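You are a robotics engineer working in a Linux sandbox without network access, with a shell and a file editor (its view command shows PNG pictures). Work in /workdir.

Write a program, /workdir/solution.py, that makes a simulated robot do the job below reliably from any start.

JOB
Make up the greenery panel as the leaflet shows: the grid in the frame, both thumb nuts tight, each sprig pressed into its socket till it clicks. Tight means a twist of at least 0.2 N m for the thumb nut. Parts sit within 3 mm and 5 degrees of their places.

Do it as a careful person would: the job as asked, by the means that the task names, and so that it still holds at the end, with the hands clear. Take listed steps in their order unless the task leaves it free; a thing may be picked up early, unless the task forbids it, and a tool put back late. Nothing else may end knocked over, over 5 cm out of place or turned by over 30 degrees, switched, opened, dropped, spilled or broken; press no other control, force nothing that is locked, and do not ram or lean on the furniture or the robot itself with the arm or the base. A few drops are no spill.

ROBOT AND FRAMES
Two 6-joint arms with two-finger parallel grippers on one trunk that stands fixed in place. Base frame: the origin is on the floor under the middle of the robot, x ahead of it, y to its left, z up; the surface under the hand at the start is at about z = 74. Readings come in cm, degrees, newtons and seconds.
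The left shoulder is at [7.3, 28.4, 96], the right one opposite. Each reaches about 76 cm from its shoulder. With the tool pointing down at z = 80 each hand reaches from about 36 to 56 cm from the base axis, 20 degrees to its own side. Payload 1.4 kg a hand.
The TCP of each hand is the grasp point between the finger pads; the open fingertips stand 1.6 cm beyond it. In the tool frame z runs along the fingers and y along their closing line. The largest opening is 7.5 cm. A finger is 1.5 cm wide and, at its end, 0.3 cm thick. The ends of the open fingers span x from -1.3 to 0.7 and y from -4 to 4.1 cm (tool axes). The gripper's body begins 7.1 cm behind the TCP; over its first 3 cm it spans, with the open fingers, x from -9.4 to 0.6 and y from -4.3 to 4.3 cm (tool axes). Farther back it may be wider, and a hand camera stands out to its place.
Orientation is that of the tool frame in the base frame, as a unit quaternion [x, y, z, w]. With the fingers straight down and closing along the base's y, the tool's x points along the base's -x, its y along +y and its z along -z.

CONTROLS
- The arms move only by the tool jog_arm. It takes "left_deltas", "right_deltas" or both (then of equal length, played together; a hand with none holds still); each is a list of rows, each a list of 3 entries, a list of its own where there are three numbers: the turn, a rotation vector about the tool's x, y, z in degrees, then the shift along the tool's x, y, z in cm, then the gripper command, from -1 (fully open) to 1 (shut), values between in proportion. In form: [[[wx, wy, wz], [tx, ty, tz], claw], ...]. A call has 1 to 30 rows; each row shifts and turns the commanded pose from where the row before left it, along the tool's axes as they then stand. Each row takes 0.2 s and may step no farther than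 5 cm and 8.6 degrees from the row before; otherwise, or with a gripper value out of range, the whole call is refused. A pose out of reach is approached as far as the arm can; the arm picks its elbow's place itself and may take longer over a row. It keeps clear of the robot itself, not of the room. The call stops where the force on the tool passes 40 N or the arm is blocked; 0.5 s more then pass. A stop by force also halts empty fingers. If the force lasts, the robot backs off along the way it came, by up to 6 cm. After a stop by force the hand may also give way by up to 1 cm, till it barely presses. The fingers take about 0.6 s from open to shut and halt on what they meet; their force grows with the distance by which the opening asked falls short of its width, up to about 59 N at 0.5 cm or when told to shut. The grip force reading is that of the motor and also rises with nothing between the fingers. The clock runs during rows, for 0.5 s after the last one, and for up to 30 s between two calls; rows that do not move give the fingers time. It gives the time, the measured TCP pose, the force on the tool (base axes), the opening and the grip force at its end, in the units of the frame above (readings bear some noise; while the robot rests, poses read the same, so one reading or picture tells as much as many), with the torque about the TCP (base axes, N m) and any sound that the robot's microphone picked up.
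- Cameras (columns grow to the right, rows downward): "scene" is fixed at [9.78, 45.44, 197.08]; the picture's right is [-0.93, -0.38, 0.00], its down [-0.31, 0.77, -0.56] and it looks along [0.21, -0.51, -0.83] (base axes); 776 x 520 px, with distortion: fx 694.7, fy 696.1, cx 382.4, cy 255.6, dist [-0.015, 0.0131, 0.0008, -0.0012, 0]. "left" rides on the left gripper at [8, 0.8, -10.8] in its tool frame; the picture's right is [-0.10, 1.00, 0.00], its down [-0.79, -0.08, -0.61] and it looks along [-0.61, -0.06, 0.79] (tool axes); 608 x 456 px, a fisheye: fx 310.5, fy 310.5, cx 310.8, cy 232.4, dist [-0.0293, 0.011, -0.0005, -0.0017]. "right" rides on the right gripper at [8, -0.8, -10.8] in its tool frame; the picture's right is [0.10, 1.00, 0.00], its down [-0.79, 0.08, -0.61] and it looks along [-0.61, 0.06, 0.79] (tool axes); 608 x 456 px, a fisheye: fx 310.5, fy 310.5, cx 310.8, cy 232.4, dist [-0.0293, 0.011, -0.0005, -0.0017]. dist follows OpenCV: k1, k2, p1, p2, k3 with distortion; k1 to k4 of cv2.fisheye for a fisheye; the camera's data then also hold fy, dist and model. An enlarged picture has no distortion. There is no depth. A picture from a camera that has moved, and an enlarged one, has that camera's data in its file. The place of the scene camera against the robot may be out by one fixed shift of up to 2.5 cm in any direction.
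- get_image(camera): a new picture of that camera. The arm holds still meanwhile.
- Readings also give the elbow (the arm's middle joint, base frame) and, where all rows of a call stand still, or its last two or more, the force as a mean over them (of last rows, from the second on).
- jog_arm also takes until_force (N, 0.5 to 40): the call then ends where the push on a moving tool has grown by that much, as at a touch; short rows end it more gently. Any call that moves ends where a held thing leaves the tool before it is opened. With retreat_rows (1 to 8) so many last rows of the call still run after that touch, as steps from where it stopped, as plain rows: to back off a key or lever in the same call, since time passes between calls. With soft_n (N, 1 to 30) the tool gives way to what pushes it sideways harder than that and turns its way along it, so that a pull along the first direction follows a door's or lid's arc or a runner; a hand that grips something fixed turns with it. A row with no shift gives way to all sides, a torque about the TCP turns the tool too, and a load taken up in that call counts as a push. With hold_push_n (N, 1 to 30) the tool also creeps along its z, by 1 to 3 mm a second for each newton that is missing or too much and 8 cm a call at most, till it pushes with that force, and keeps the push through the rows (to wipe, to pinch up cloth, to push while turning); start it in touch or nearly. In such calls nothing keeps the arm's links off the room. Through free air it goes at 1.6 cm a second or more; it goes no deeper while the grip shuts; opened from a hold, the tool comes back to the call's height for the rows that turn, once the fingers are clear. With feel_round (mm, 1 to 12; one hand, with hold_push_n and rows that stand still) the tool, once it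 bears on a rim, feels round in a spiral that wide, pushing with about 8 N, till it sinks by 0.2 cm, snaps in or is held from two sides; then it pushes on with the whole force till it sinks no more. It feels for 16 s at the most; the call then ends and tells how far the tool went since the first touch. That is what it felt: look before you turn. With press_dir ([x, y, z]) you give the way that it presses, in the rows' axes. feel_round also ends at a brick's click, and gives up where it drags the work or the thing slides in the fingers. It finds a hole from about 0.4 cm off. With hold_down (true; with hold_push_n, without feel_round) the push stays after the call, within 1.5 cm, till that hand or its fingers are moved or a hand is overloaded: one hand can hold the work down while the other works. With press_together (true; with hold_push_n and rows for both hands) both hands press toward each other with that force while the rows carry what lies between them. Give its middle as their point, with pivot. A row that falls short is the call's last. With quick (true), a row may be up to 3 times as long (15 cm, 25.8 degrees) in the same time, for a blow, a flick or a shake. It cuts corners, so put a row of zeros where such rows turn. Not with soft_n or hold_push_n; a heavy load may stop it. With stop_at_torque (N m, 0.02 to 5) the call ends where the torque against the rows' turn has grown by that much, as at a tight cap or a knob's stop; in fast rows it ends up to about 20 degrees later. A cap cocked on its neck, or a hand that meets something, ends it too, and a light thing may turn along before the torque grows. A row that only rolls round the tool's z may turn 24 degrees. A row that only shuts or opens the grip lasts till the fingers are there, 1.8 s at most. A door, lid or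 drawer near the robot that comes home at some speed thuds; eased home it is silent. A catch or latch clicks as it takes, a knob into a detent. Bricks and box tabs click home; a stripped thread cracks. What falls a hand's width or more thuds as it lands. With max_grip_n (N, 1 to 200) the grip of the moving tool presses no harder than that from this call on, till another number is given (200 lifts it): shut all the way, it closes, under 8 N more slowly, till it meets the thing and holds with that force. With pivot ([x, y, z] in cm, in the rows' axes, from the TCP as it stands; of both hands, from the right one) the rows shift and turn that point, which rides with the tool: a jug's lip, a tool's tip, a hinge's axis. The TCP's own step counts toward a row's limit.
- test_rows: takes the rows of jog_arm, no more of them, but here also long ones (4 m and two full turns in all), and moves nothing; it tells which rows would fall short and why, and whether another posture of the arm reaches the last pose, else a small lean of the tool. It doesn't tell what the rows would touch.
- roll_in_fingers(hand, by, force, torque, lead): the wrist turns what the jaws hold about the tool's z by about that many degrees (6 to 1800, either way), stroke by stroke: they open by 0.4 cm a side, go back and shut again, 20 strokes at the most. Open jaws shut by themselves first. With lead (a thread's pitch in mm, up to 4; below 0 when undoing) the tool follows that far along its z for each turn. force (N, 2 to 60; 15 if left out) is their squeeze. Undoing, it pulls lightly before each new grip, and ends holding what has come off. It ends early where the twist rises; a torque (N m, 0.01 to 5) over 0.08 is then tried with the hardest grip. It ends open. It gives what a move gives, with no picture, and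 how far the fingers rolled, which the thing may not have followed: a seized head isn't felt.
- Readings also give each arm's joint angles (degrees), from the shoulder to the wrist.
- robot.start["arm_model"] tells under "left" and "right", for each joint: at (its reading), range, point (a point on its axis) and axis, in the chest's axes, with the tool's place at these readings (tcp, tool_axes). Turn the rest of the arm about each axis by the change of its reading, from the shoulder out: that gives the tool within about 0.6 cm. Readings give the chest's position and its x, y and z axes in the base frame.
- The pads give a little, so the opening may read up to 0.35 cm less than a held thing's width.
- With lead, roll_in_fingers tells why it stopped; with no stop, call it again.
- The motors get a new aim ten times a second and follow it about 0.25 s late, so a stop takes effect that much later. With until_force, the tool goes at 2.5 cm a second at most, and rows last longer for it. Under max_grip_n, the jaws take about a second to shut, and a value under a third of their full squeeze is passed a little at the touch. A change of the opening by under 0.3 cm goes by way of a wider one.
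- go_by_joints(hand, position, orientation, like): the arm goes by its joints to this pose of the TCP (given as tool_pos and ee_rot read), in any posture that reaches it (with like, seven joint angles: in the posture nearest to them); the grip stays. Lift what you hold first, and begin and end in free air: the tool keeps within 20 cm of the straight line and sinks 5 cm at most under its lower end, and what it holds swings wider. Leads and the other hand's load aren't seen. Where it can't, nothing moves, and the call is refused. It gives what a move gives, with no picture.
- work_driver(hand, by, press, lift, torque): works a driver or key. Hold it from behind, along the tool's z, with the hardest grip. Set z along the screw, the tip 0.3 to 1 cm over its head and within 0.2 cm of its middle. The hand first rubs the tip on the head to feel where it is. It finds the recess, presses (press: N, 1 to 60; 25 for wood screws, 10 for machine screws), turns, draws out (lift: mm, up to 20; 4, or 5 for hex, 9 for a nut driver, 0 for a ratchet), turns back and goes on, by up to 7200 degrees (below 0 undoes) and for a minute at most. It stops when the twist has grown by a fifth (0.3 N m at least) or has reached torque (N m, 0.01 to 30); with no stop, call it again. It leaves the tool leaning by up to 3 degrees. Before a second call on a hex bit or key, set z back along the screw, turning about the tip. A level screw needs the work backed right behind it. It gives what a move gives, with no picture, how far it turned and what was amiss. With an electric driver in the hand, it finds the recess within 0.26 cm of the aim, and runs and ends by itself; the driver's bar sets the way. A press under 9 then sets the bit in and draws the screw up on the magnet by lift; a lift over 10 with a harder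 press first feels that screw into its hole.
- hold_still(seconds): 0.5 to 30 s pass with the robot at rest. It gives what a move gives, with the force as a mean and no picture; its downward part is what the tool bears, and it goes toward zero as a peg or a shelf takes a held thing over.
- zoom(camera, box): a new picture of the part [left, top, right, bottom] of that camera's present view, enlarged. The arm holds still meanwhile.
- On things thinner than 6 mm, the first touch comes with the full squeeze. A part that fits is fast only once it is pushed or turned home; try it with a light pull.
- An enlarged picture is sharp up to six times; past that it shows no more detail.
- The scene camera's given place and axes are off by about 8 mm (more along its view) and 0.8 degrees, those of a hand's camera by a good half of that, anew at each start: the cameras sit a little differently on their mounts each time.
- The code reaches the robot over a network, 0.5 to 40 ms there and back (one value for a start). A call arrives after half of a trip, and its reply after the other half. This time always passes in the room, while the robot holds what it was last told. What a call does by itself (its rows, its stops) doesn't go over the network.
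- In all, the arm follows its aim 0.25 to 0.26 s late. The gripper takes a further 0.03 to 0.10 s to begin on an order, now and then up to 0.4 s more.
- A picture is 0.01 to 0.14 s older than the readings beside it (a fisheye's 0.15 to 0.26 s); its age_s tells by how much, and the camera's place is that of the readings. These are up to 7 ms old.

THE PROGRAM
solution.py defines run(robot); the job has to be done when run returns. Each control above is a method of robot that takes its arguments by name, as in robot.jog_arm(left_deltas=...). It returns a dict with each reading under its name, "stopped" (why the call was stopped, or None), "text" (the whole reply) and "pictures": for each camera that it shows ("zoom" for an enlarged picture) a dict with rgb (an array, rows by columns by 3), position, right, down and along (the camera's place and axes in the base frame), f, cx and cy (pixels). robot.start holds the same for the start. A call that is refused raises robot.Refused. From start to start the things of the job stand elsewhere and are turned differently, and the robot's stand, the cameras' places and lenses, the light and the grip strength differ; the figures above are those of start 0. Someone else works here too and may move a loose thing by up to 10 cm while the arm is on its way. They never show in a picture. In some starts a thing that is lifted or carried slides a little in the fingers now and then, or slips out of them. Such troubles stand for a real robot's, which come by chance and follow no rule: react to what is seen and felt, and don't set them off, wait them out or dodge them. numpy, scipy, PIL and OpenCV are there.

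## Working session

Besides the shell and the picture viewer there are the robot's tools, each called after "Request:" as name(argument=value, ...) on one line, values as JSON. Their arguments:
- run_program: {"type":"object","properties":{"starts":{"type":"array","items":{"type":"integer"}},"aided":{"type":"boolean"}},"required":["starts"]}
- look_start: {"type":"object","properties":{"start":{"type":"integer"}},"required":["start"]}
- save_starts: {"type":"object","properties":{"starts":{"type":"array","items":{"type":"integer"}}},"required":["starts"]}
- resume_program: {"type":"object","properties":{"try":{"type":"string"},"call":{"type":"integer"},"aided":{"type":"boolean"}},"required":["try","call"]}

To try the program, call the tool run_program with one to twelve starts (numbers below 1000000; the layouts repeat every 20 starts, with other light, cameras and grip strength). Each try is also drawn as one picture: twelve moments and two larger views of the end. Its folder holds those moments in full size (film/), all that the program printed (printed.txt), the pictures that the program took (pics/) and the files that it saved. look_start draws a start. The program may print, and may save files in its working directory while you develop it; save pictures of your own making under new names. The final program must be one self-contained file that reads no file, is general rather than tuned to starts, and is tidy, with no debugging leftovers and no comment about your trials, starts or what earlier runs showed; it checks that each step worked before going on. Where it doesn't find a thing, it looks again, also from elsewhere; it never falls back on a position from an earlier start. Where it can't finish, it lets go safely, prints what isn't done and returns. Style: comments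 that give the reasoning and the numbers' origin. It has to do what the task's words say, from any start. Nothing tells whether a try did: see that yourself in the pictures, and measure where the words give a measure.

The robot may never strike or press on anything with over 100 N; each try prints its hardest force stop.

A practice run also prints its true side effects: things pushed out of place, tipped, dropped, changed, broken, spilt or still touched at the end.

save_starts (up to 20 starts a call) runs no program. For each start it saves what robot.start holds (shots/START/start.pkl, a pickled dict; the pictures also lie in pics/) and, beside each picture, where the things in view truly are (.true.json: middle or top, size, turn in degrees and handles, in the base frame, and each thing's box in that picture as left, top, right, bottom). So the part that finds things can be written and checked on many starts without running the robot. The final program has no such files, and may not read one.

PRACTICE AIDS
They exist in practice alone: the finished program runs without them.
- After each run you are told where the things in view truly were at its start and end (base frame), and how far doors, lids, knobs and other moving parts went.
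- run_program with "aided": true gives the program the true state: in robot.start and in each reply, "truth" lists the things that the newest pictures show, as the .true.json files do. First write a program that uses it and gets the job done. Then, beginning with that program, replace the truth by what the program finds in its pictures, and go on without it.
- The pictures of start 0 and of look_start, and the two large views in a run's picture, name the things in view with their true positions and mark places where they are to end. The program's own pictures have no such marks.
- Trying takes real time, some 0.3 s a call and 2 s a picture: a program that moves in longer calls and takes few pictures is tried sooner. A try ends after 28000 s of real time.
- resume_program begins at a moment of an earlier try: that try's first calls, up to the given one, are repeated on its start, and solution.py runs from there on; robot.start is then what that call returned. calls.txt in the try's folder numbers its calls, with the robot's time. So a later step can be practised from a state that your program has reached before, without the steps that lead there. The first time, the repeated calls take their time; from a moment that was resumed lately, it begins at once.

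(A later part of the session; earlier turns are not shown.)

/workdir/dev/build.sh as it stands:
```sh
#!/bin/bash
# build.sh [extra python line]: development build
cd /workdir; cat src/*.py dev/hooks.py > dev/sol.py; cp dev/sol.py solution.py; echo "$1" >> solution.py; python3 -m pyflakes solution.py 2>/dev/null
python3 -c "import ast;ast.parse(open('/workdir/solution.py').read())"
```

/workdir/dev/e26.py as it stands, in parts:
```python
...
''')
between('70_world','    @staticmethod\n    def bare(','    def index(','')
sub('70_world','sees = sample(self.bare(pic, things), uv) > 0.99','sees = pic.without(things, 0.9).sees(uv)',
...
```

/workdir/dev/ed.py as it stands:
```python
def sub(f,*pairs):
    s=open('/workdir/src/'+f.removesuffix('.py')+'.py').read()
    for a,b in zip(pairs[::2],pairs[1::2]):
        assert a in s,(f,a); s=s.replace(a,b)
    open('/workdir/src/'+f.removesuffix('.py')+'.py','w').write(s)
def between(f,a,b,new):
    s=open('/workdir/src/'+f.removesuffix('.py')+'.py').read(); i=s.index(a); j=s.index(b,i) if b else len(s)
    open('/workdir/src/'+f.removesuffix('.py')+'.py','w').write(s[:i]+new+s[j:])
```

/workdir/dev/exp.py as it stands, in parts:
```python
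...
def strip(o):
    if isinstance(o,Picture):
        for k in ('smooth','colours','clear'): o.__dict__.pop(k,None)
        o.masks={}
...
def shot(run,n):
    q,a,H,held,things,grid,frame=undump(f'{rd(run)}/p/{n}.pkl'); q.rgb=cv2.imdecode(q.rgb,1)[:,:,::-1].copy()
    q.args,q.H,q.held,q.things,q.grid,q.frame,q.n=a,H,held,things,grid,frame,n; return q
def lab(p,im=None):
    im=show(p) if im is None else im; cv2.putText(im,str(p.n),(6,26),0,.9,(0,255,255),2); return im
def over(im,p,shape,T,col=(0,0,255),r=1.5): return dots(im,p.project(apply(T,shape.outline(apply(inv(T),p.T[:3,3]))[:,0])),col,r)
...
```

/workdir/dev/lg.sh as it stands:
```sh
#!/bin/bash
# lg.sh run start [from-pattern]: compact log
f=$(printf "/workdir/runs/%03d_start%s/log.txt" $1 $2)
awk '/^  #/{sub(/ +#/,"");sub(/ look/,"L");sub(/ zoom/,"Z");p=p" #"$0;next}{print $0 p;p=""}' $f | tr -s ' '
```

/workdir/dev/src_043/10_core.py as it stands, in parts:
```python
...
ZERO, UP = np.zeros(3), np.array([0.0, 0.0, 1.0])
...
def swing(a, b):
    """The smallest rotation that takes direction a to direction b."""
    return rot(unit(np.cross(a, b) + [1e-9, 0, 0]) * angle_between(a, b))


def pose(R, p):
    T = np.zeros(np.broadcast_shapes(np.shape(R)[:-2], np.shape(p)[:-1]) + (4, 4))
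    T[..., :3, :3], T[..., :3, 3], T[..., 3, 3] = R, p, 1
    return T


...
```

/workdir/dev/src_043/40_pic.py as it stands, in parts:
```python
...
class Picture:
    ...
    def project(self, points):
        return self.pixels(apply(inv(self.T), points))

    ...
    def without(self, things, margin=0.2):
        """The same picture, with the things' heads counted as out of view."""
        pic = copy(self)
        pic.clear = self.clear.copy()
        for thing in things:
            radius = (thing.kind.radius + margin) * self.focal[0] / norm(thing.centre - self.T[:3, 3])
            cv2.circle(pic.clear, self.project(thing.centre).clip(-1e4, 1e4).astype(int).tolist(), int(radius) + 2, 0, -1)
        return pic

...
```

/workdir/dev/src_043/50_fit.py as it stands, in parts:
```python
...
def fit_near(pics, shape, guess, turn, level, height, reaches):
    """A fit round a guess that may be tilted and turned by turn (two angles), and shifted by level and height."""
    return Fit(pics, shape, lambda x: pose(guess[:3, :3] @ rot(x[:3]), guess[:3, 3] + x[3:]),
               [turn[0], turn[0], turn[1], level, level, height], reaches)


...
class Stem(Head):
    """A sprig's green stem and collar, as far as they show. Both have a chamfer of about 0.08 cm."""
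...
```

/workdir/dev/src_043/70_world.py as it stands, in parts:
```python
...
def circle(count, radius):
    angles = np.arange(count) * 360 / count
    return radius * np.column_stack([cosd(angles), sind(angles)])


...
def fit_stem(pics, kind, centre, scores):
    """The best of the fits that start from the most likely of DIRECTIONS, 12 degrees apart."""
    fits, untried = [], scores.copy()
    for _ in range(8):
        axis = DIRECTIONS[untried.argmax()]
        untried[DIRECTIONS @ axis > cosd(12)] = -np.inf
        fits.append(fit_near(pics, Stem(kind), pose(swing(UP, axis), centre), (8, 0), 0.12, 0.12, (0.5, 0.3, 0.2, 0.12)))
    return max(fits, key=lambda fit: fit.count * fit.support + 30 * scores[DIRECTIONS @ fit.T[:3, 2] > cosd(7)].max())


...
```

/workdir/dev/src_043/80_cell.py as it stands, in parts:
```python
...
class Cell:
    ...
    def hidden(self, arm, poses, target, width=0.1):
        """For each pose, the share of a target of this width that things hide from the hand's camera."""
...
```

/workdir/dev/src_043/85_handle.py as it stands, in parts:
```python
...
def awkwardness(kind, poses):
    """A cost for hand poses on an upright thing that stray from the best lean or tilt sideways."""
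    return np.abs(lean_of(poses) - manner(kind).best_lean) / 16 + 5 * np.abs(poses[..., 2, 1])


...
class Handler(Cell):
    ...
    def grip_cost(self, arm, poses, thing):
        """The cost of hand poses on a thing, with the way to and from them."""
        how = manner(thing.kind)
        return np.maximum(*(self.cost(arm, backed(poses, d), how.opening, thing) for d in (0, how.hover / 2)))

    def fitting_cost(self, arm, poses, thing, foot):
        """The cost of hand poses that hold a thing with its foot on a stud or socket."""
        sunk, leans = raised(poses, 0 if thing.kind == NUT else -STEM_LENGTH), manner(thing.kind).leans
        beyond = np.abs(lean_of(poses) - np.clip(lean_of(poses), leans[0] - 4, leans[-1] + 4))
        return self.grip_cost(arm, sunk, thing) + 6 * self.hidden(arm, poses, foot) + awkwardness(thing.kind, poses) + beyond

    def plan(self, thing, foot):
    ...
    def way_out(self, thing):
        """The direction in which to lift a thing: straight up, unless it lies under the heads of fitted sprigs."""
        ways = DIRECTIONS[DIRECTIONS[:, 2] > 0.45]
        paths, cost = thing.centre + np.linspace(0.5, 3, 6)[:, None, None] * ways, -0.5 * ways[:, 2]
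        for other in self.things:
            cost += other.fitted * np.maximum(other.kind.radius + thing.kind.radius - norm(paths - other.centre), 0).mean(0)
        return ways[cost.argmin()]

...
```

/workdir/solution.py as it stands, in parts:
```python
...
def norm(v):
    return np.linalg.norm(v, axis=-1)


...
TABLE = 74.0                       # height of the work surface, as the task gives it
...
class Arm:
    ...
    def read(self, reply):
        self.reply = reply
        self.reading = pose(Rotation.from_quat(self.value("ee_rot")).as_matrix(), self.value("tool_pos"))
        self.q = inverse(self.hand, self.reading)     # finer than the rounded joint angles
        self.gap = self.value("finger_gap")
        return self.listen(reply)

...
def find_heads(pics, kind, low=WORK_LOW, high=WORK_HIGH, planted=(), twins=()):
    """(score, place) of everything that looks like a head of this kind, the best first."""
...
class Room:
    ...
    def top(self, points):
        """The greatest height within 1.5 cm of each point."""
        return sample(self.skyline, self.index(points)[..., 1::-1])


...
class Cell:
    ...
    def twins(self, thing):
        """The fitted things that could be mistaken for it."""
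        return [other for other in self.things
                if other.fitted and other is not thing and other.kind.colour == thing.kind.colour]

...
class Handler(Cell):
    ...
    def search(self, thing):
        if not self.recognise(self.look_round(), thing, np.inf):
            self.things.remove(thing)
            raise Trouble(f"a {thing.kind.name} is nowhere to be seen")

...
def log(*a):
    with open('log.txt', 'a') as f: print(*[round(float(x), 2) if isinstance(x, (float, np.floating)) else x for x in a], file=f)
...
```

View /workdir/runs/043_start115/film.png

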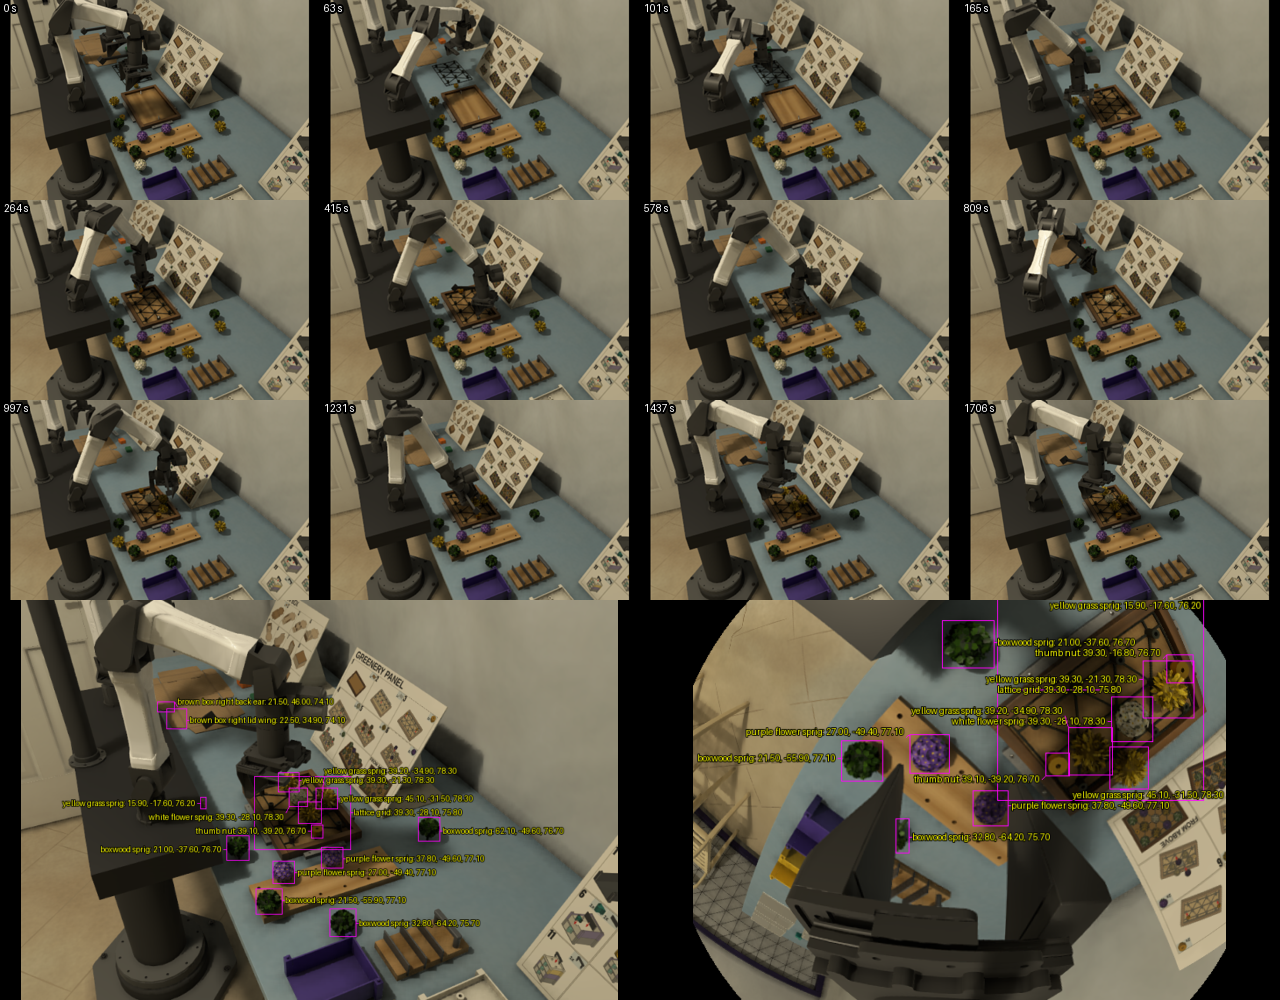

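```bash
cd /workdir && dev/lg.sh 43 107 | awk '/== yellow sprig 4/{f++} f>1'  | cut -c1-200 | grep -v '^ *inhand' | grep -v '^study' | grep -v '^stem' | head -75; echo; dev/lg.sh 43 113 | awk '/== yellow sprig 1/{f=1} /== yellow sprig 2/{f=0} f'  | cut -c1-200 | grep -v '^ *inhand' | grep -v '^study' | grep -v '^stem' | head -20; cat src/30_kin.py | grep -n PLATE
```

```text
== yellow sprig 4 1280.9 1190.0
 NOTE 829 left hand out of reach, approached as far as the arm can: row 2 (row 2: joint 3 at its end (1 is at the shoulder); short by 0.5 cm and 0.0 degrees)
SHORT [24.02 42.62 96. ] [51.03 -5.96 90.94] [ 38.86 62.53 27.05 62.6 87.39 -11.14] [-37.48 -1.81 110.93 70.88 90. 12.52]
perch 0.5 [ 0.1 0.1 -0.14 -0.05 -0.04 -0.03] #836L #839L #842L #845L
MOVED [51.9 -6.69 77.85] [50.9 -4.69 77.85] #851L #852Z #855L #856Z
plan 7.47 right [0.33 0.26 0.91]
located yellow sprig [51.84 -4.34 76.31] [-0.59 -0.09 -0.81] 0.41
plan 38.0 left [-0.57 0.71 -0.42]
located yellow sprig [51.71 -4.55 76.69] [-0.65 -0.1 -0.75] 0.59
plan 42.68 left [-0.47 0.71 -0.53]
take 0.69 [ 0.02 0.07 -0.02] #911Z
FELT [-0.43 -0.44 3.62] [-1.9, 2.6, 2.4] True
located yellow sprig [51.77 -4.6 76.7 ] [-0.65 -0.08 -0.75] 0.55
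plan 43.61 left [-0.65 0.71 -0.29]
take 0.47 [0.03 0.01 0.01] #935Z
FELT [-0.33 -0.42 3.66] [-1.0, 2.8, 2.6] True
located yellow sprig [51.73 -4.59 76.73] [-0.66 -0.08 -0.75] 0.8
plan 49.55 right [-0.65 -0.71 -0.29]
located yellow sprig [51.84 -4.44 76.47] [-0.59 -0.08 -0.8 ] 0.5
plan 40.29 right [ 0.22 -0.71 -0.67]
take 0.4 [-0.1 0.06 0.01] #981Z
FELT [-0.56 -0.23 4.39] [-4.1, -4.5, -0.5] True
located yellow sprig [51.89 -4.41 76.49] [-0.58 -0.06 -0.81] 0.45
plan 43.72 right [ 0.07 -0.71 -0.7 ]
take 0.42 [-0.07 -0.06 -0.01] #1005Z
FELT [0.03 0.12 0.14] [-2.4, -2.1, 0.7] False
take 0.38 [-0.12 -0.08 -0.01] #1007Z
FELT [ 0.02 0.07 -0.2 ] [2.4, 3.0, 0.4] False
 NOTE 1009 heard: pop
gap 4.03 [ 0.14 -0.35 0.74]
 OTHER 12 0.71 13.98
lay 18.51 [34. 13. 76.17] [ 0.17 0.97 -0.17]
 NOTE 1012 heard: thud
SHORT [33.67 12.76 79.04] [34.91 12.26 78.51] [ 61.25 40.84 110.62 -18.96 111.88 20.12] [ 62. 39.78 110.07 -16.86 109.99 18.84]
FELT [0.01 0.09 0.08] [-0.4, 0.7, 1.1] False
located yellow sprig [33.65 12.51 76.03] [0.16 0.99 0.03] 0.89
plan 2.0 left [ 0.87 -0. 0.5 ]
take 0.66 [0.08 0.04 0.02] #1054Z
take 0.6 [-0.05 0.05 0.01] #1056Z
gap 4.12 [-0.38 0.09 0.26]
 socket 18 0.27 [ 0.01 0.14 -0. ]
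 sunk [ 0.1 -0.02 -0.9 ] [-1.4, 1.1, 3.7]
 press [ 0.11 -0.07 -0.11] [-0. -0.34 -0.19] 60 [-4.9, 4.6, 16.2] False 22
 RIGHTED False
 press [ 0.12 -0.13 -0.56] [ 0.19 -0.54 -0.36] 60 [0.1, -0.2, 7.9] False 16
 OTHER 25 0.71 31.31
 socket 23 0.32 [ 0.02 0.24 -0.01]
 sunk [-0. -0.04 -1.03] [0.2, -1.0, 0.2]
 press [ 0.18 0.15 -0.63] [-0.52 -0.21 0.12] 28 [-4.2, 5.2, 10.1] False 7
TROUBLE the yellow sprig does not click
lay 11.33 [37.53 12.92 76.33] [-0.64 -0.54 0.54]
FELT [0.12 0.22 1.1 ] [-1.4, 0.7, 0.3] True
== yellow sprig 4 1733.6 1599.2
perch 0.35 [ 0.25 -2.5 -0. 0.02 -0.68 0.38] #1157L #1160L #1163L #1166L
MISSING white sprig [49.69 -8.11 79.33]
MISSING yellow sprig [ 55.57 -11.41 79.39]
MISSING yellow sprig [49.75 -1.3 79.28]
MISSING yellow sprig [ 49.65 -14.7 79.22]
MOVED [49.69 -8.11 79.33] [49.69 -5.61 77.85] #1182L #1183Z #1186L #1187Z
plan 1.17 right [ 0.34 -0. 0.94]
located white sprig [49.68 -4.99 79.54] [-0.04 -0.81 0.59] 0.68
plan 1.56 right [ 0.59 -0. 0.81]
take 0.85 [-0.08 0.28 -0.03] #1208Z
take 0.85 [-0.04 -0. -0. ] #1211Z
gap 4.22 [-0.23 0.21 0.16]
SHORT [49.55 -8.6 81.35] [ 51.37 -10.04 83.44] [ 33.01 51. 67.78 53.69 132.05 75.97] [ 33.17 51.32 70.14 51.47 124.27 71.77]
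SHORT [49.55 -8.6 81.35] [49.51 -8.78 82.88] [ 33.63 49.6 69.89 54.35 126.36 75.93] [ 33.17 51.32 70.14 51.47 124.27 71.77]
TROUBLE the right hand did not get to its place
lay 10.83 [ 32.56 -12.18 76.33] [ 0.15 -0.83 0.54]
FELT [ 0.04 0.08 -0.04] [-1.0, 0.6, 0.7] False
== yellow sprig 4 1742.1 1873.5
located white sprig [ 33.75 -14.79 75.49] [ 0. -0. -1.] 0.65
plan 11.58 right [ 0.5 -0. -0.87]
take 0.72 [-0.09 -0.01 0.01] #1270Z
take 0.68 [-0.01 0.07 0.01] #1273Z

== yellow sprig 1 20.2 668.3
 NOTE 387 heard: thud #385L #386Z
located yellow sprig [ 26.51 -59.53 78.26] [ 0.49 -0.56 0.67] 0.17
plan 0.5 right [ 0.59 -0. 0.81]
MOVED [ 26.51 -59.53 78.26] [ 22.51 -55.53 76.55] #401L #402Z #405L #406Z
speed [-0.05 -0. 0. ] [ 22.65 -55.52 76.17] #410L #412L
plan 1.52 right [0.45 0.26 0.85]
located yellow sprig [ 22.67 -55.36 76.27] [-0.7 0.71 0.02] 0.65
plan 11.97 right [-0.85 -0.5 -0.18]
take 0.73 [-0.22 0.13 -0.02] #433Z
take 0.64 [0.08 0.03 0.03] #437Z
gap 4.33 [-0.22 0. 0.15]
lay 13.8 [33.31 3.26 76.17] [-0.7 0.59 0.41]
FELT [ 0.1 -0.02 -0.03] [0.5, 0.0, 0.4] False
located yellow sprig [33.99 3.16 76.41] [-0.59 0.59 0.54] 0.61
plan 0.0 right [ 0.47 -0. 0.88]
take 0.75 [ 0.01 -0.09 0. ] #475Z
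take 0.67 [ 0.1 -0.09 0. ] #477Z
gap 4.1 [-0.22 0.07 0.31]
 socket 57 0.58 [-0.08 0.03 -0. ]
13:PLATE_LOW, PLATE_HIGH, PLATE_TOP = (-9.0, -44.0), (16.0, 44.0), 86.0
```

```bash
cd /workdir/dev && grep -A8 "perch 0.35" ../runs/043_start107/log.txt | head -12; cat > t29.py <<'E'
from exp import *
ims=[]
for n in (1157,1160,1163,1166):
    p=shot((43,107),n); im=lab(p); over(im,p,Grid,p.grid.T,r=1); ims.append(im)
for n in (385,386,389,390):
    ims.append(lab(shot((43,113),n)))
cv2.imwrite('/workdir/view/a.png',np.vstack([np.hstack([cv2.resize(i,(500,375)) for i in ims[k:k+4]]) for k in (0,4)]))
E
grep -n -A12 "== yellow sprig 1" ../runs/043_start113/log.txt; python3 t29.py; sed -n '/^38[0-9] /p' ../runs/043_start113/trace.txt
```

```text
perch 0.35 [ 0.25 -2.5  -0.    0.02 -0.68  0.38]
study None None
study 0.45 [-0.01 -2.43 -0.01 -0.6   0.06  0.39]
study None None
study 0.45 [ 0.19 -2.19  0.51 -0.31 -0.05  0.4 ]
MISSING white sprig [49.69 -8.11 79.33]
MISSING yellow sprig [ 55.57 -11.41  79.39]
MISSING yellow sprig [49.75 -1.3  79.28]
MISSING yellow sprig [ 49.65 -14.7   79.22]
168:== yellow sprig 1 20.2 668.3
169-  #385 look
170-  #386 zoom
171-  NOTE 387 heard: thud
172-  #389 look
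173-  #390 zoom
174-stem -0.45 0.18 [ 0.55 -0.33  0.77]
175-  #393 look
176-  #394 zoom
177-  #397 look
178-  #398 zoom
179-stem -0.45 0.48 [ 0.49 -0.56  0.67]
180-stem fit 27 0.21 [ 0.49 -0.61  0.62] [-0.04  0.07 -0.05]
380 667.2 r 1 [0. 0. 0.] [0. 0. 0.] -> [43.84, -23.2, 79.29] [1.2, -0.2, -0.4] [0.04, 0.04, 0.01] 5.19 False False
381 668.3 r 3 [-0.01  0.01  0.  ] [-2.13 -0.13 -3.95] -> [43.81, -23.19, 83.61] [0.4, -0.7, -1.8] [0.03, 0.0, 0.05] 5.19 False False
382 671.0 r 1 [0. 0. 0.] [0. 0. 0.] -> [43.96, -23.22, 83.81] [-2.3, -0.3, 1.2] [0.02, -0.01, 0.02] 7.49 False False
383 675.8 r 21 [ 3.36 16.49  8.78] [ 37.36  -7.59 -14.51] -> [27.58, -59.97, 85.17] [-1.6, 0.9, 0.5] [-0.02, -0.01, 0.0] 7.49 False False
384 676.5 r 1 [0. 0. 0.] [0. 0. 0.] -> [27.58, -59.98, 85.17] [-0.9, 1.4, -0.5] [-0.01, -0.04, -0.01] 7.49 False False
387 683.1 r 30 [ 40.68  -5.97 138.39] [ 1.62  6.56 -0.68] -> [26.71, -55.73, 84.45] [-0.3, -0.5, -0.4] [0.01, 0.02, 0.02] 7.49 False False
388 683.8 r 1 [0. 0. 0.] [0. 0. 0.] -> [26.71, -55.73, 84.45] [-0.9, 0.4, 1.2] [0.02, 0.01, 0.03] 7.49 False False
```

View /workdir/view/a.png

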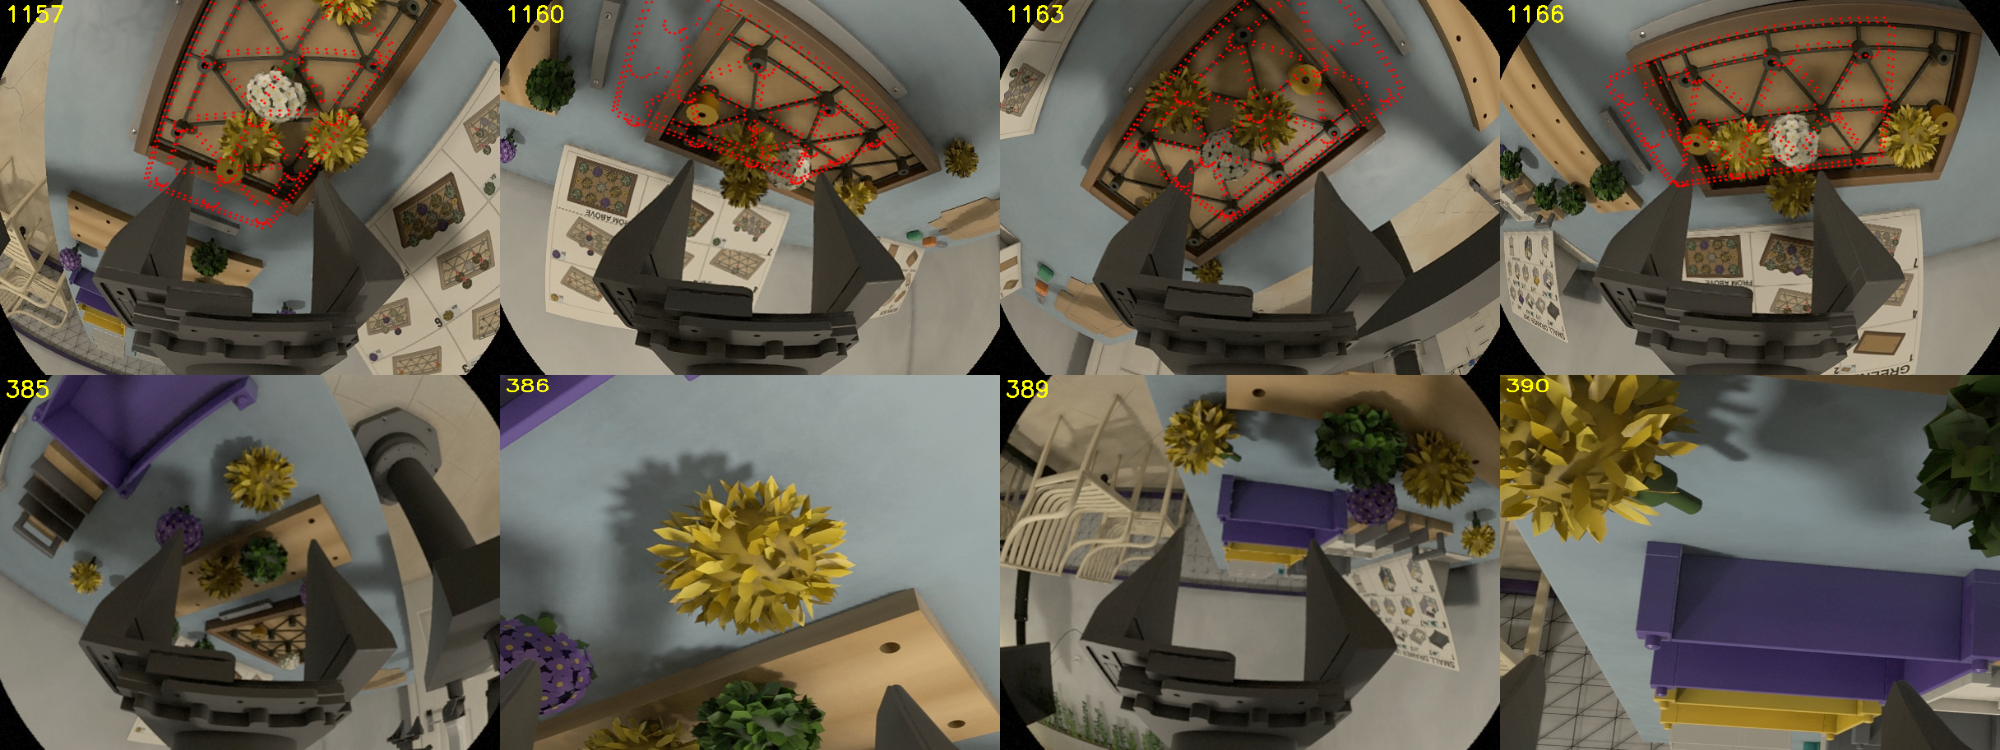

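```bash
cd /workdir && dev/lg.sh 43 114 | awk '/== yellow sprig 4/{f++} f>1'  | sed 's/ #.*L #.*//' | cut -c1-130 | grep -v '^ *inhand' | grep -v '^study' | grep -v '^stem' | grep -v '^take\|socket\|sunk\|perch' | awk '/== purple sprig 1/{f++} f>1 || NR<8' | head -90
```

```text
== yellow sprig 4 950.8 1123.9
located yellow sprig [46.3 -5.11 77.33] [-0.35 -0.75 0.56] 0.66
plan 20.28 right [ 0.67 -0. 0.74]
FELT [-0.66 -0.33 0.54] [-3.6, -2.8, 5.8] True
located yellow sprig [46.34 -5.13 77.2 ] [-0.36 -0.76 0.54] 0.62
plan 20.64 right [ 0.1 -0. 0.99]
FELT [-0.1 -0.36 0.83] [-1.1, -2.7, 3.1] True
== purple sprig 1 1767.8 1932.3
MOVED [49.01 -9.2 77.85] [52.01 -5.2 77.85]
plan 20.55 left [0.22 0.71 0.67]
located purple sprig [51.72 -4.56 76.69] [ 0.61 0.32 -0.73] 0.56
plan 28.63 left [ 0.47 -0.71 -0.53]
located purple sprig [51.7 -4.27 76.93] [ 0.62 0.36 -0.69] 0.41
plan 36.76 left [ 0.65 -0.71 -0.29]
located purple sprig [51.7 -4.36 76.92] [ 0.63 0.3 -0.72] 0.45
plan 41.43 left [ 0.65 -0.71 -0.29]
located purple sprig [51.66 -4.24 76.97] [ 0.63 0.35 -0.69] 0.57
plan 44.09 right [ 0.48 -0.26 -0.84]
located purple sprig [51.8 -4.31 76.89] [ 0.64 0.35 -0.69] 0.42
plan 40.92 right [ 0.48 -0.26 -0.84]
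FELT [0.42 0.02 0.16] [0.2, -1.7, 2.2] False
FELT [ 0.49 0.06 -0.16] [-2.0, -2.1, 2.7] False
located purple sprig [51.77 -4.38 76.89] [ 0.63 0.33 -0.7 ] 0.45
plan 44.98 right [ 0.5 -0. -0.87]
FELT [0.3 0.45 0.6 ] [-3.2, -1.2, 7.1] False
located purple sprig [51.65 -4.38 76.8 ] [ 0.68 0.4 -0.62] 0.45
plan 51.57 left [ 0.69 -0.71 -0.15]
TROUBLE a purple sprig could not be gripped
== purple sprig 1 2119.5 2207.8
located purple sprig [ 51.79 -25.94 76.37] [0.68 0.5 0.54] 0.48
plan 9.4 right [0.7 0.5 0.51]
gap 4.32 [-0.22 0.14 0.55]
lay 12.51 [ 30.56 -12.18 76.33] [ 0.15 -0.83 0.54]
FELT [0.06 0.12 0.1 ] [0.0, -1.2, 0.9] False
located purple sprig [ 30.27 -12.12 76.26] [ 0.09 -0.83 0.54] 0.89
plan 7.03 right [ 0.5 -0. 0.87]
gap 4.08 [-0.41 -0. 0.18]
 press [-0.03 0.04 -0.06] [ 0.11 0.05 -0.07] 29 [-2.5, -1.2, 2.6] True 1
checkpoint 3 call 1529
== purple sprig 2 2119.5 2355.1
located purple sprig [50.89 -4.4 76.73] [ 0.58 0.36 -0.73] 0.44
plan 78.69 left [-0.57 -0.71 -0.42]
located purple sprig [50.99 -4.17 76.61] [ 0.54 0.51 -0.67] 0.41
plan 77.63 left [-0.57 -0.71 -0.42]
located purple sprig [51.1 -4.24 76.7 ] [ 0.59 0.45 -0.67] 0.43
plan 80.79 right [ 0.22 0.71 -0.67]
located purple sprig [51.08 -4.17 76.73] [ 0.54 0.51 -0.67] 0.44
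plan 78.41 right [ 0.48 -0.26 -0.84]
FELT [0.73 0.38 0.79] [-2.5, 0.3, 6.7] False
 NOTE 1630 heard: pop
located purple sprig [51.11 -3.83 76.52] [ 0.54 0.51 -0.67] 0.44
plan 57.85 right [ 0.35 0.71 -0.61]
FELT [0.4 0.09 4.17] [3.2, 4.7, 1.9] True
located purple sprig [50.97 -3.84 76.75] [ 0.59 0.45 -0.67] 0.41
plan 65.13 right [ 0.22 0.71 -0.67]
FELT [0.21 0.42 3.13] [-4.0, -2.5, -0.2] True
located purple sprig [50.89 -3.96 76.7 ] [ 0.6 0.51 -0.62] 0.41
plan 72.76 left [-0.65 -0.71 -0.29]
located purple sprig [50.92 -4.05 76.87] [ 0.61 0.33 -0.72] 0.44
plan 72.86 left [-0.57 -0.71 -0.42]
TROUBLE a purple sprig could not be gripped
== purple sprig 2 2640.0 2608.1
SECURE white sprig [48.57 -7.98 79.11] 0.82
gap 4.11 [-0.26 -0.01 0.33]
 press [-0.09 -0. -0.35] [-0.16 -0.07 0.16] 28 [-4.5, -3.1, 20.3] False 8
 RIGHTED False
 press [-0.08 0.03 -0.36] [-0.1 -0.18 0.21] 28 [-4.9, -4.3, 21.4] False 6
SECURED True False
SECURE yellow sprig [48.62 -1.11 79.1 ] 3.54
gap 4.32 [-0.25 -0.04 0.34]
 press [-0.13 -0.07 -0.53] [ 0.16 -0.28 -0.11] 27 [-9.5, 7.8, 21.7] False 9
SECURED True False
SECURE yellow sprig [42.76 -4.8 79.08] 0.0
gap 4.11 [-0.26 0.03 0.23]
 press [-0.12 0.09 -0.51] [ 0.1 -0.46 -0.37] 27 [1.3, 2.7, 21.4] False 10
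SECURED True False
SECURE purple sprig [54.39 -4.6 79.26] 8.55
gap 4.17 [-0.27 -0.13 0.21]
 press [ 0.02 0.11 -0.49] [-0.13 -0.62 0.18] 41 [-9.9, 6.0, 19.7] False 14
SECURED True False
located purple sprig [51.11 -4.09 76.84] [ 0.61 0.33 -0.72] 0.46
plan 68.24 left [ 0.47 -0.71 -0.53]
located purple sprig [51.12 -4.08 76.86] [ 0.71 0.21 -0.67] 0.45
plan 67.06 left [ 0.65 -0.71 -0.29]
located purple sprig [51.19 -4.93 76.34] [ 0.83 0.34 -0.44] 0.4
plan 75.67 left [ 0.69 -0.71 0.15]
FELT [ 0.05 -0.03 0.66] [3.9, 2.9, 5.1] False
located purple sprig [50.65 -4.07 76.96] [ 0.71 0.34 -0.62] 0.39
plan 73.61 left [-0.78 -0.26 -0.57]
SHORT [47.49 -4.4 81.08] [47.98 -5.04 82.53] [ 43.4 39.08 115.55 -39.97 90.16 -42.09] [ 42.9 40.71 114.57 -33.9 89.84 -44.69]
```

```bash
cd /workdir && dev/lg.sh 43 108 | awk '/== purple sprig 1/{f++} f>1'  | cut -c1-130 | grep -v '^ *inhand' | grep -v '^study' | grep -v '^stem' | grep -v '^take\|socket\|sunk\|perch' | head -32
```

```text
== purple sprig 1 1041.9 1471.6
plan 78.41 right [0.1 0.26 0.96] #984L #985Z #988L #989Z #992L #993Z #996L #997Z #1005L #1008L #1011L #1014L #1017L #1020L #1023L 
MOVED [ 40.5 -61.5 76.55] [ 30.5 -68.5 77.85] #1051L #1052Z #1055L #1056Z
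plan 59.64 right [-0.1 -0.26 0.96] #1060L #1062L
MOVED [ 30.5 -68.5 77.85] [ 39.5 -69.5 77.85] #1065L #1066Z #1070L #1071Z
speed [-0.3 0.03 0. ] [ 41.39 -69.06 76.17] #1075L #1077L
speed [-0.14 0.1 0. ] [ 41.45 -68.78 76.17] #1081L #1083L
speed [ 0.09 -0.02 0. ] [ 41.63 -69.07 76.17] #1087L #1089L
plan 98.58 right [0.57 0.26 0.78]
MOVED [ 41.5 -69.5 76.55] [ 30. -60.5 76.55] #1092L #1093Z #1096L #1097Z
speed [-0.21 0.1 0. ] [ 40.69 -61.55 76.17] #1101L #1103L
speed [0. 0. 0.] [ 40.08 -60.72 76.17] #1107L #1109L
plan 35.53 right [-0.1 -0. 0.99]
MOVED [ 40.5 -60.5 76.55] [ 30. -61. 76.55] #1112L #1113Z #1116L #1117Z
plan 7.94 right [ 0.59 -0. 0.81] #1121L #1123L
MOVED [ 30. -61. 76.55] [ 28.5 -68.5 77.85] #1126L #1127Z #1130L #1131Z
speed [ 0.03 -0.01 0. ] [ 29.62 -69.17 76.17] #1135L #1137L
plan 8.29 right [ 0.47 -0. 0.88]
TROUBLE a purple sprig is nowhere to be seen #1140L #1141Z #1144L #1145Z #1149L #1150Z #1153L #1154Z #1161L #1164L #1167L #1170L #
== purple sprig 1 1748.2 1772.2
located purple sprig [ 47.76 -40.01 78.15] [0. 0. 1.] 0.9
plan 0.0 right [ 0.47 -0. 0.88]
gap 4.18 [-0.07 0.01 0.28]
 OTHER 10 0.77 36.56
 press [ 0.01 -0.05 -0.01] [ 0.02 -0.08 0.12] 27 [0.1, 0.1, 0.9] True 2
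checkpoint 3 call 1251
== purple sprig 2 1748.2 1837.2
TROUBLE a purple sprig is nowhere to be seen #1258L #1261L #1264L #1267L #1270L #1273L #1276L #1284L #1287L #1290L #1293L #1296L #
== purple sprig 2 1871.9 1896.3
MOVED [ 40. -60.5 77.85] [ 40.5 -69. 77.85] #1367L #1368Z #1372L #1373Z
speed [0.06 2.52 0. ] [ 39.02 -70.73 76.17] #1377L #1379L
speed [-0.44 -0.44 0. ] [ 29.69 -61.71 76.17] #1383L #1385L
```

```bash
cd /workdir && sed -n 28,200p src/10_core.py; cat src/30_kin.py
```

```text
    return np.linalg.norm(v, axis=-1)


def unit(v):
    v = np.asarray(v, float)
    return v / (norm(v)[..., None] + 1e-12)


def sind(angle):
    return np.sin(np.radians(angle))


def cosd(angle):
    return np.cos(np.radians(angle))


def atan2d(y, x):
    return np.degrees(np.arctan2(y, x))


def angle_between(a, b):
    return atan2d(norm(np.cross(a, b)), np.sum(a * b, -1))


def rot(vector):
    return Rotation.from_rotvec(vector, degrees=True).as_matrix()


def rotvec(matrix):
    return Rotation.from_matrix(matrix).as_rotvec(degrees=True)


def about(axis, angle):
    """Rotation matrices about the x, y or z axis (0, 1, 2), for any array of angles."""
    i, j = (axis + 1) % 3, (axis + 2) % 3
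    R = np.zeros(np.shape(angle) + (3, 3))
    R[..., axis, axis] = 1
    R[..., i, i] = R[..., j, j] = cosd(angle)
    R[..., j, i] = sind(angle)
    R[..., i, j] = -R[..., j, i]
    return R


def swing(a, b):
    """The smallest rotation that takes direction a to direction b."""
    return rot(unit(np.cross(a, b) + [1e-9, 0, 0]) * angle_between(a, b))


def pose(R, p):
    T = np.zeros(np.broadcast_shapes(np.shape(R)[:-2], np.shape(p)[:-1]) + (4, 4))
    T[..., :3, :3], T[..., :3, 3], T[..., 3, 3] = R, p, 1
    return T


def shift(p):
    return pose(np.eye(3), p)


def flat_pose(x, y, yaw, z):
    return pose(about(2, yaw), [x, y, z])


def raised(T, height):
    return shift(height * UP) @ T


def yaw_of(T):
    return atan2d(T[..., 1, 0], T[..., 0, 0])


def inv(T):
    Rt = np.swapaxes(T[..., :3, :3], -1, -2)
    return pose(Rt, -(Rt @ T[..., :3, 3:])[..., 0])


def apply(T, points):
    """Points carried by one pose, or (n x 3) points by each of several poses."""
    if T.ndim == 2:
        return np.asarray(points, float) @ T[:3, :3].T + T[:3, 3]
    return np.asarray(points, float) @ np.swapaxes(T[..., :3, :3], -1, -2) + T[..., None, :3, 3]


def nudge(T, x):
    """T turned by x[:3] and shifted by x[3:6] in its own axes."""
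    return T @ pose(rot(x[:3]), x[3:6])


def lattice(*axes):
    """All combinations of the given values, one per row."""
    return np.stack(np.meshgrid(*axes, indexing="ij"), -1).reshape(-1, len(axes)).astype(float)


# ---------------------------------------------------------------------------
# Arm kinematics. Lengths and ranges are those of robot.start["arm_model"].
# ---------------------------------------------------------------------------

SIDE = {"left": -1, "right": 1}    # the two arms' joints 1, 5 and 6 count in opposite senses
UPPER_ARM, FOREARM, WRIST, CRANK = 26.40, 25.22, 7.40, 13.76
WRIST_TO_TCP = np.array([4.40, 0.0, 16.63])
# The elbow is straight at CRANK degrees. It is kept 22 degrees from there, as the lever by which
# joint friction shows as a force on the tool goes to nothing in a straight arm.
JOINT_LOW = np.array([-148.0, -88.0, 36.0, -88.0, 2.0, -118.0])
JOINT_HIGH = np.array([173.0, 118.0, 175.0, 88.0, 178.0, 118.0])
# The robot's own base plate, which reaches over the table's edge: its corners and its top.
PLATE_LOW, PLATE_HIGH, PLATE_TOP = (-9.0, -44.0), (16.0, 44.0), 86.0


def shoulder(hand):
    return np.array([6.0, -30.0 * SIDE[hand], 96.0])


def forward(hand, q):
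    """TCP poses for joint angles (... x 6)."""
    q, side = np.asarray(q, float), SIDE[hand]
    links = np.cumsum(q[..., 1:4], -1) - [0, CRANK, 0]
    lengths = np.array([UPPER_ARM, FOREARM, WRIST])
    radius, heading = 2.0 + sind(links) @ lengths, side * q[..., 0]
    wrist = np.stack([radius * cosd(heading), radius * sind(heading), cosd(links) @ lengths], -1)
    R = (about(2, heading) @ about(1, links[..., 2])
         @ about(0, side * (q[..., 4] - 90)) @ about(2, side * q[..., 5]))
    return pose(R, shoulder(hand) + wrist + R @ WRIST_TO_TCP)


def inverse(hand, T):
    """Joint angles for TCP poses; the elbow comes out straight where a pose is too far."""
    R, side = T[..., :3, :3], SIDE[hand]
    wrist = T[..., :3, 3] - R @ WRIST_TO_TCP - shoulder(hand)
    heading = atan2d(wrist[..., 1], wrist[..., 0])
    local = about(2, -heading) @ R
    pitch = atan2d(local[..., 0, 2], local[..., 2, 2]) % 360
    lean = -np.degrees(np.arcsin(np.clip(local[..., 1, 2], -1, 1)))
    roll = atan2d(local[..., 1, 0], local[..., 1, 1])
    r = norm(wrist[..., :2]) - 2.0 - WRIST * sind(pitch)
    z = wrist[..., 2] - WRIST * cosd(pitch)
    cosine = np.clip((r * r + z * z - UPPER_ARM ** 2 - FOREARM ** 2) / (2 * UPPER_ARM * FOREARM), -1, 1)
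    bend = np.degrees(np.arccos(cosine))
    upper = atan2d(r, z) - atan2d(FOREARM * sind(bend), UPPER_ARM + FOREARM * cosine)
    elbow = bend + CRANK
    return np.stack([side * heading, upper, elbow, pitch - upper - elbow, 90 + side * lean, side * roll], -1)


def joint_margin(q):
    return np.minimum(q - JOINT_LOW, JOINT_HIGH - q).min(-1)


def hand_axes(heading, lean):
    """Fingers that close along a level line and lean from straight down toward the heading.

    The camera is on the side away from the heading, so a lean brings it lower.
    """
    return about(2, heading) @ about(1, 180.0 - np.asarray(lean))


def nominal_mount(hand):
    """The hand camera's pose in the tool frame, as the task gives it."""
    side = SIDE[hand]
    along = unit([-0.609, 0.060 * side, 0.791])
    down = unit(np.cross(along, [0.0975 * side, 0.995, 0.0]))
    return pose(np.column_stack([np.cross(down, along), down, along]), [8.0, -0.8 * side, -10.8])


class ArmErrors:
    """How an arm truly stands for given motor readings.

    The numbers are the joints' offsets, their sag under the arm's weight, the turn and shift
    of the arm's foot, the turn of the camera about the fingertips, a scale, and a shift of the
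    hand on the wrist. Fitted to views of the grid and the frame they bring the readings' error
    from degrees and centimetres down to about 0.2 degrees and 0.1 cm. SPREAD is the size to be
    expected of each.
    """
    SPREAD = np.array([1, 1, 1, 3, 2, 2, 0.5, 0.5, 0.6, 0.4, 0.5, 0.6, 0.3, 0.5, 0.5, 0.4, 0.2, 0.3, 0.1, 0.002,
                       0.15, 0.1, 0.05])

    def __init__(self, hand):
        self.hand = hand
        self.values = np.zeros(len(self.SPREAD))
        self.mount_at_tips = nominal_mount(hand)

    def tool(self, q, values=None):
        x = self.values if values is None else values
        links = np.cumsum(q[..., 1:4], -1) - [0, CRANK, 0]
        upper, fore, tool = np.moveaxis(sind(links), -1, 0)
        # Each joint sags with the level reach of the links beyond it.
        levers = np.stack([1.3 * upper + fore + 0.3 * tool, fore + 0.3 * tool, tool,
                           cosd(q[..., 4]) * cosd(links[..., 2])], -1)
        bent = q + x[:6]
        bent[..., 1:5] += x[6:10] * levers
        foot = shoulder(self.hand)
        T = pose(rot(x[10:13]), x[13:16]) @ shift(-foot) @ forward(self.hand, bent) @ shift(x[20:23])
        T[..., :3, 3] = foot + T[..., :3, 3] * (1 + x[19])
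        return T

    def mount(self, values=None):
        x = self.values if values is None else values
        return pose(rot(x[16:19]), Fingers.TIP) @ shift(-Fingers.TIP) @ self.mount_at_tips

    def reading(self, T):
        """The pose to command so that the tool truly stands at T."""
        aim = T
        for _ in range(3):
            q = inverse(self.hand, aim)
            aim = forward(self.hand, q) @ inv(self.tool(q)) @ T
        return aim
```

```bash
cd /workdir && cat > src/00_doc.py <<'E'
"""Makes up the greenery panel: the grid in the frame, two thumb nuts, eleven sprigs.

1. Both hand cameras look over the table. The grid and the frame, whose sizes are known, serve
   to calibrate cameras and arms; colour and size tell the nuts and sprigs; all else goes into
   a height map that the hands keep clear of.
2. The grid is laid over the studs, and seen to lie on the back board.
3. Each nut is set on its stud, run down, and twisted till the torque shows that it is tight.
4. The sprigs go into the sockets that the leaflet gives them, colour by colour in its order.
   Each is pressed till its click is heard; a last look shows that all are still there.

Every part is measured again from close by just before it is gripped, and once more in the hand,
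so it may have been moved or have slid. One that lies badly is laid down and gripped afresh; one
that has slipped out is looked for. Where a step cannot be done, the hand is emptied and drawn
back, and the steps that are left are printed.
"""

E
cd dev && cat > e28.py <<'E'
from ed import *
between('85_handle','        found = [(score - 0.02','        if found:','''        found = []
        for score, place in find_heads(pics, thing.kind, low, high + 0.1, self.planted, self.twins(thing)):
            score -= 0.15 * (self.room.top(place) > TABLE + 3)     # there stands other work, in like colours
            if score > least and all(norm(place - other) > 2.8 for other in others):
                found.append((score - 0.02 * min(norm(place - thing.centre), 8), place))
''')
E
python3 e28.py; cat > final.py <<'E'
"""builds the final /workdir/solution.py from src"""
import glob,re,ast,sys
s=''.join(open(f).read() for f in sorted(glob.glob('/workdir/src/*.py')))
s=''.join(l for l in s.splitlines(True) if not re.match(r'\s*(log|log_path|log_heads|checkpoint)\(',l))
s=re.sub(r'\n{4,}','\n\n\n',s).rstrip()+'\n'
t=ast.parse(s)
names=[n.id for n in ast.walk(t) if isinstance(n,ast.Name) and isinstance(n.ctx,ast.Load)]+[n.attr for n in ast.walk(t) if isinstance(n,ast.Attribute) and isinstance(n.ctx,ast.Load)]
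for n in ast.walk(t):
    if isinstance(n,(ast.FunctionDef,ast.ClassDef)) and n.name not in names and n.name not in('run','__init__'): print('unused def',n.name)
    if isinstance(n,ast.alias) and (n.asname or n.name) not in names: print('unused import',n.name)
    if isinstance(n,ast.Attribute) and isinstance(n.ctx,ast.Store) and n.attr not in names: print('unused attr',n.attr)
    if isinstance(n,ast.Name) and isinstance(n.ctx,ast.Store) and n.id not in names and n.id!='_': print('unused name',n.id)
    if isinstance(n,ast.FunctionDef):
        loads={m.id for m in ast.walk(n) if isinstance(m,ast.Name) and isinstance(m.ctx,ast.Load)}
        for m in ast.walk(n):
            if isinstance(m,ast.Name) and isinstance(m.ctx,ast.Store) and m.id not in loads and m.id!='_': print('unused local',n.name,m.id)
        for a in n.args.args:
            if a.arg not in loads and a.arg not in('self','points','eye'): print('unused arg',n.name,a.arg)
for i,l in enumerate(s.splitlines(),1):
    if len(l)>120: print('long',i,len(l),l.strip()[:70])
if re.search(r'\blog\(',s.replace('np.log(','')): print('LOG LEFT')
open('/workdir/solution.py','w').write(s); print(len(s.splitlines()),'lines')
E
python3 final.py
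```

```text
long 450 122 cv2.circle(pic.clear, self.project(thing.centre).clip(-1e4, 1e4).astyp
long 1181 121 fits.append(fit_near(pics, Stem(kind), pose(swing(UP, axis), centre), 
long 1632 125 return self.grip_cost(arm, sunk, thing) + 6 * self.hidden(arm, poses, 
long 1702 124 cost += other.fitted * np.maximum(other.kind.radius + thing.kind.radiu
LOG LEFT
2272 lines
```

```bash
cd /workdir/dev && cat > e29.py <<'E'
from ed import *
sub('40_pic','''            cv2.circle(pic.clear, self.project(thing.centre).clip(-1e4, 1e4).astype(int).tolist(), int(radius) + 2, 0, -1)
''','''            centre = np.clip(self.project(thing.centre), -1e4, 1e4)
            cv2.circle(pic.clear, centre.astype(int).tolist(), int(radius) + 2, 0, -1)
''')
sub('70_world','''        fits.append(fit_near(pics, Stem(kind), pose(swing(UP, axis), centre), (8, 0), 0.12, 0.12, (0.5, 0.3, 0.2, 0.12)))
''','''        guess = pose(swing(UP, axis), centre)
        fits.append(fit_near(pics, Stem(kind), guess, (8, 0), 0.12, 0.12, (0.5, 0.3, 0.2, 0.12)))
''')
sub('85_handle','''        return self.grip_cost(arm, sunk, thing) + 6 * self.hidden(arm, poses, foot) + awkwardness(thing.kind, poses) + beyond
''','''        return (self.grip_cost(arm, sunk, thing) + 6 * self.hidden(arm, poses, foot)
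                + awkwardness(thing.kind, poses) + beyond)
''','''            cost += other.fitted * np.maximum(other.kind.radius + thing.kind.radius - norm(paths - other.centre), 0).mean(0)
''','''            overlap = other.kind.radius + thing.kind.radius - norm(paths - other.centre)
            cost += other.fitted * np.maximum(overlap, 0).mean(0)
''')
E
python3 e29.py; sed -i "s/s.replace('np.log(','')/re.sub(r'np.log\\\\(|log\\\\([RB]','',s)/" final.py; python3 final.py; ./build.sh "STEP_CALLS=700"; df -h /workdir | tail -1; du -sh ../runs
```

```text
2276 lines
/dev/vda        252G   18G   64G  22% /
17G	../runs
```

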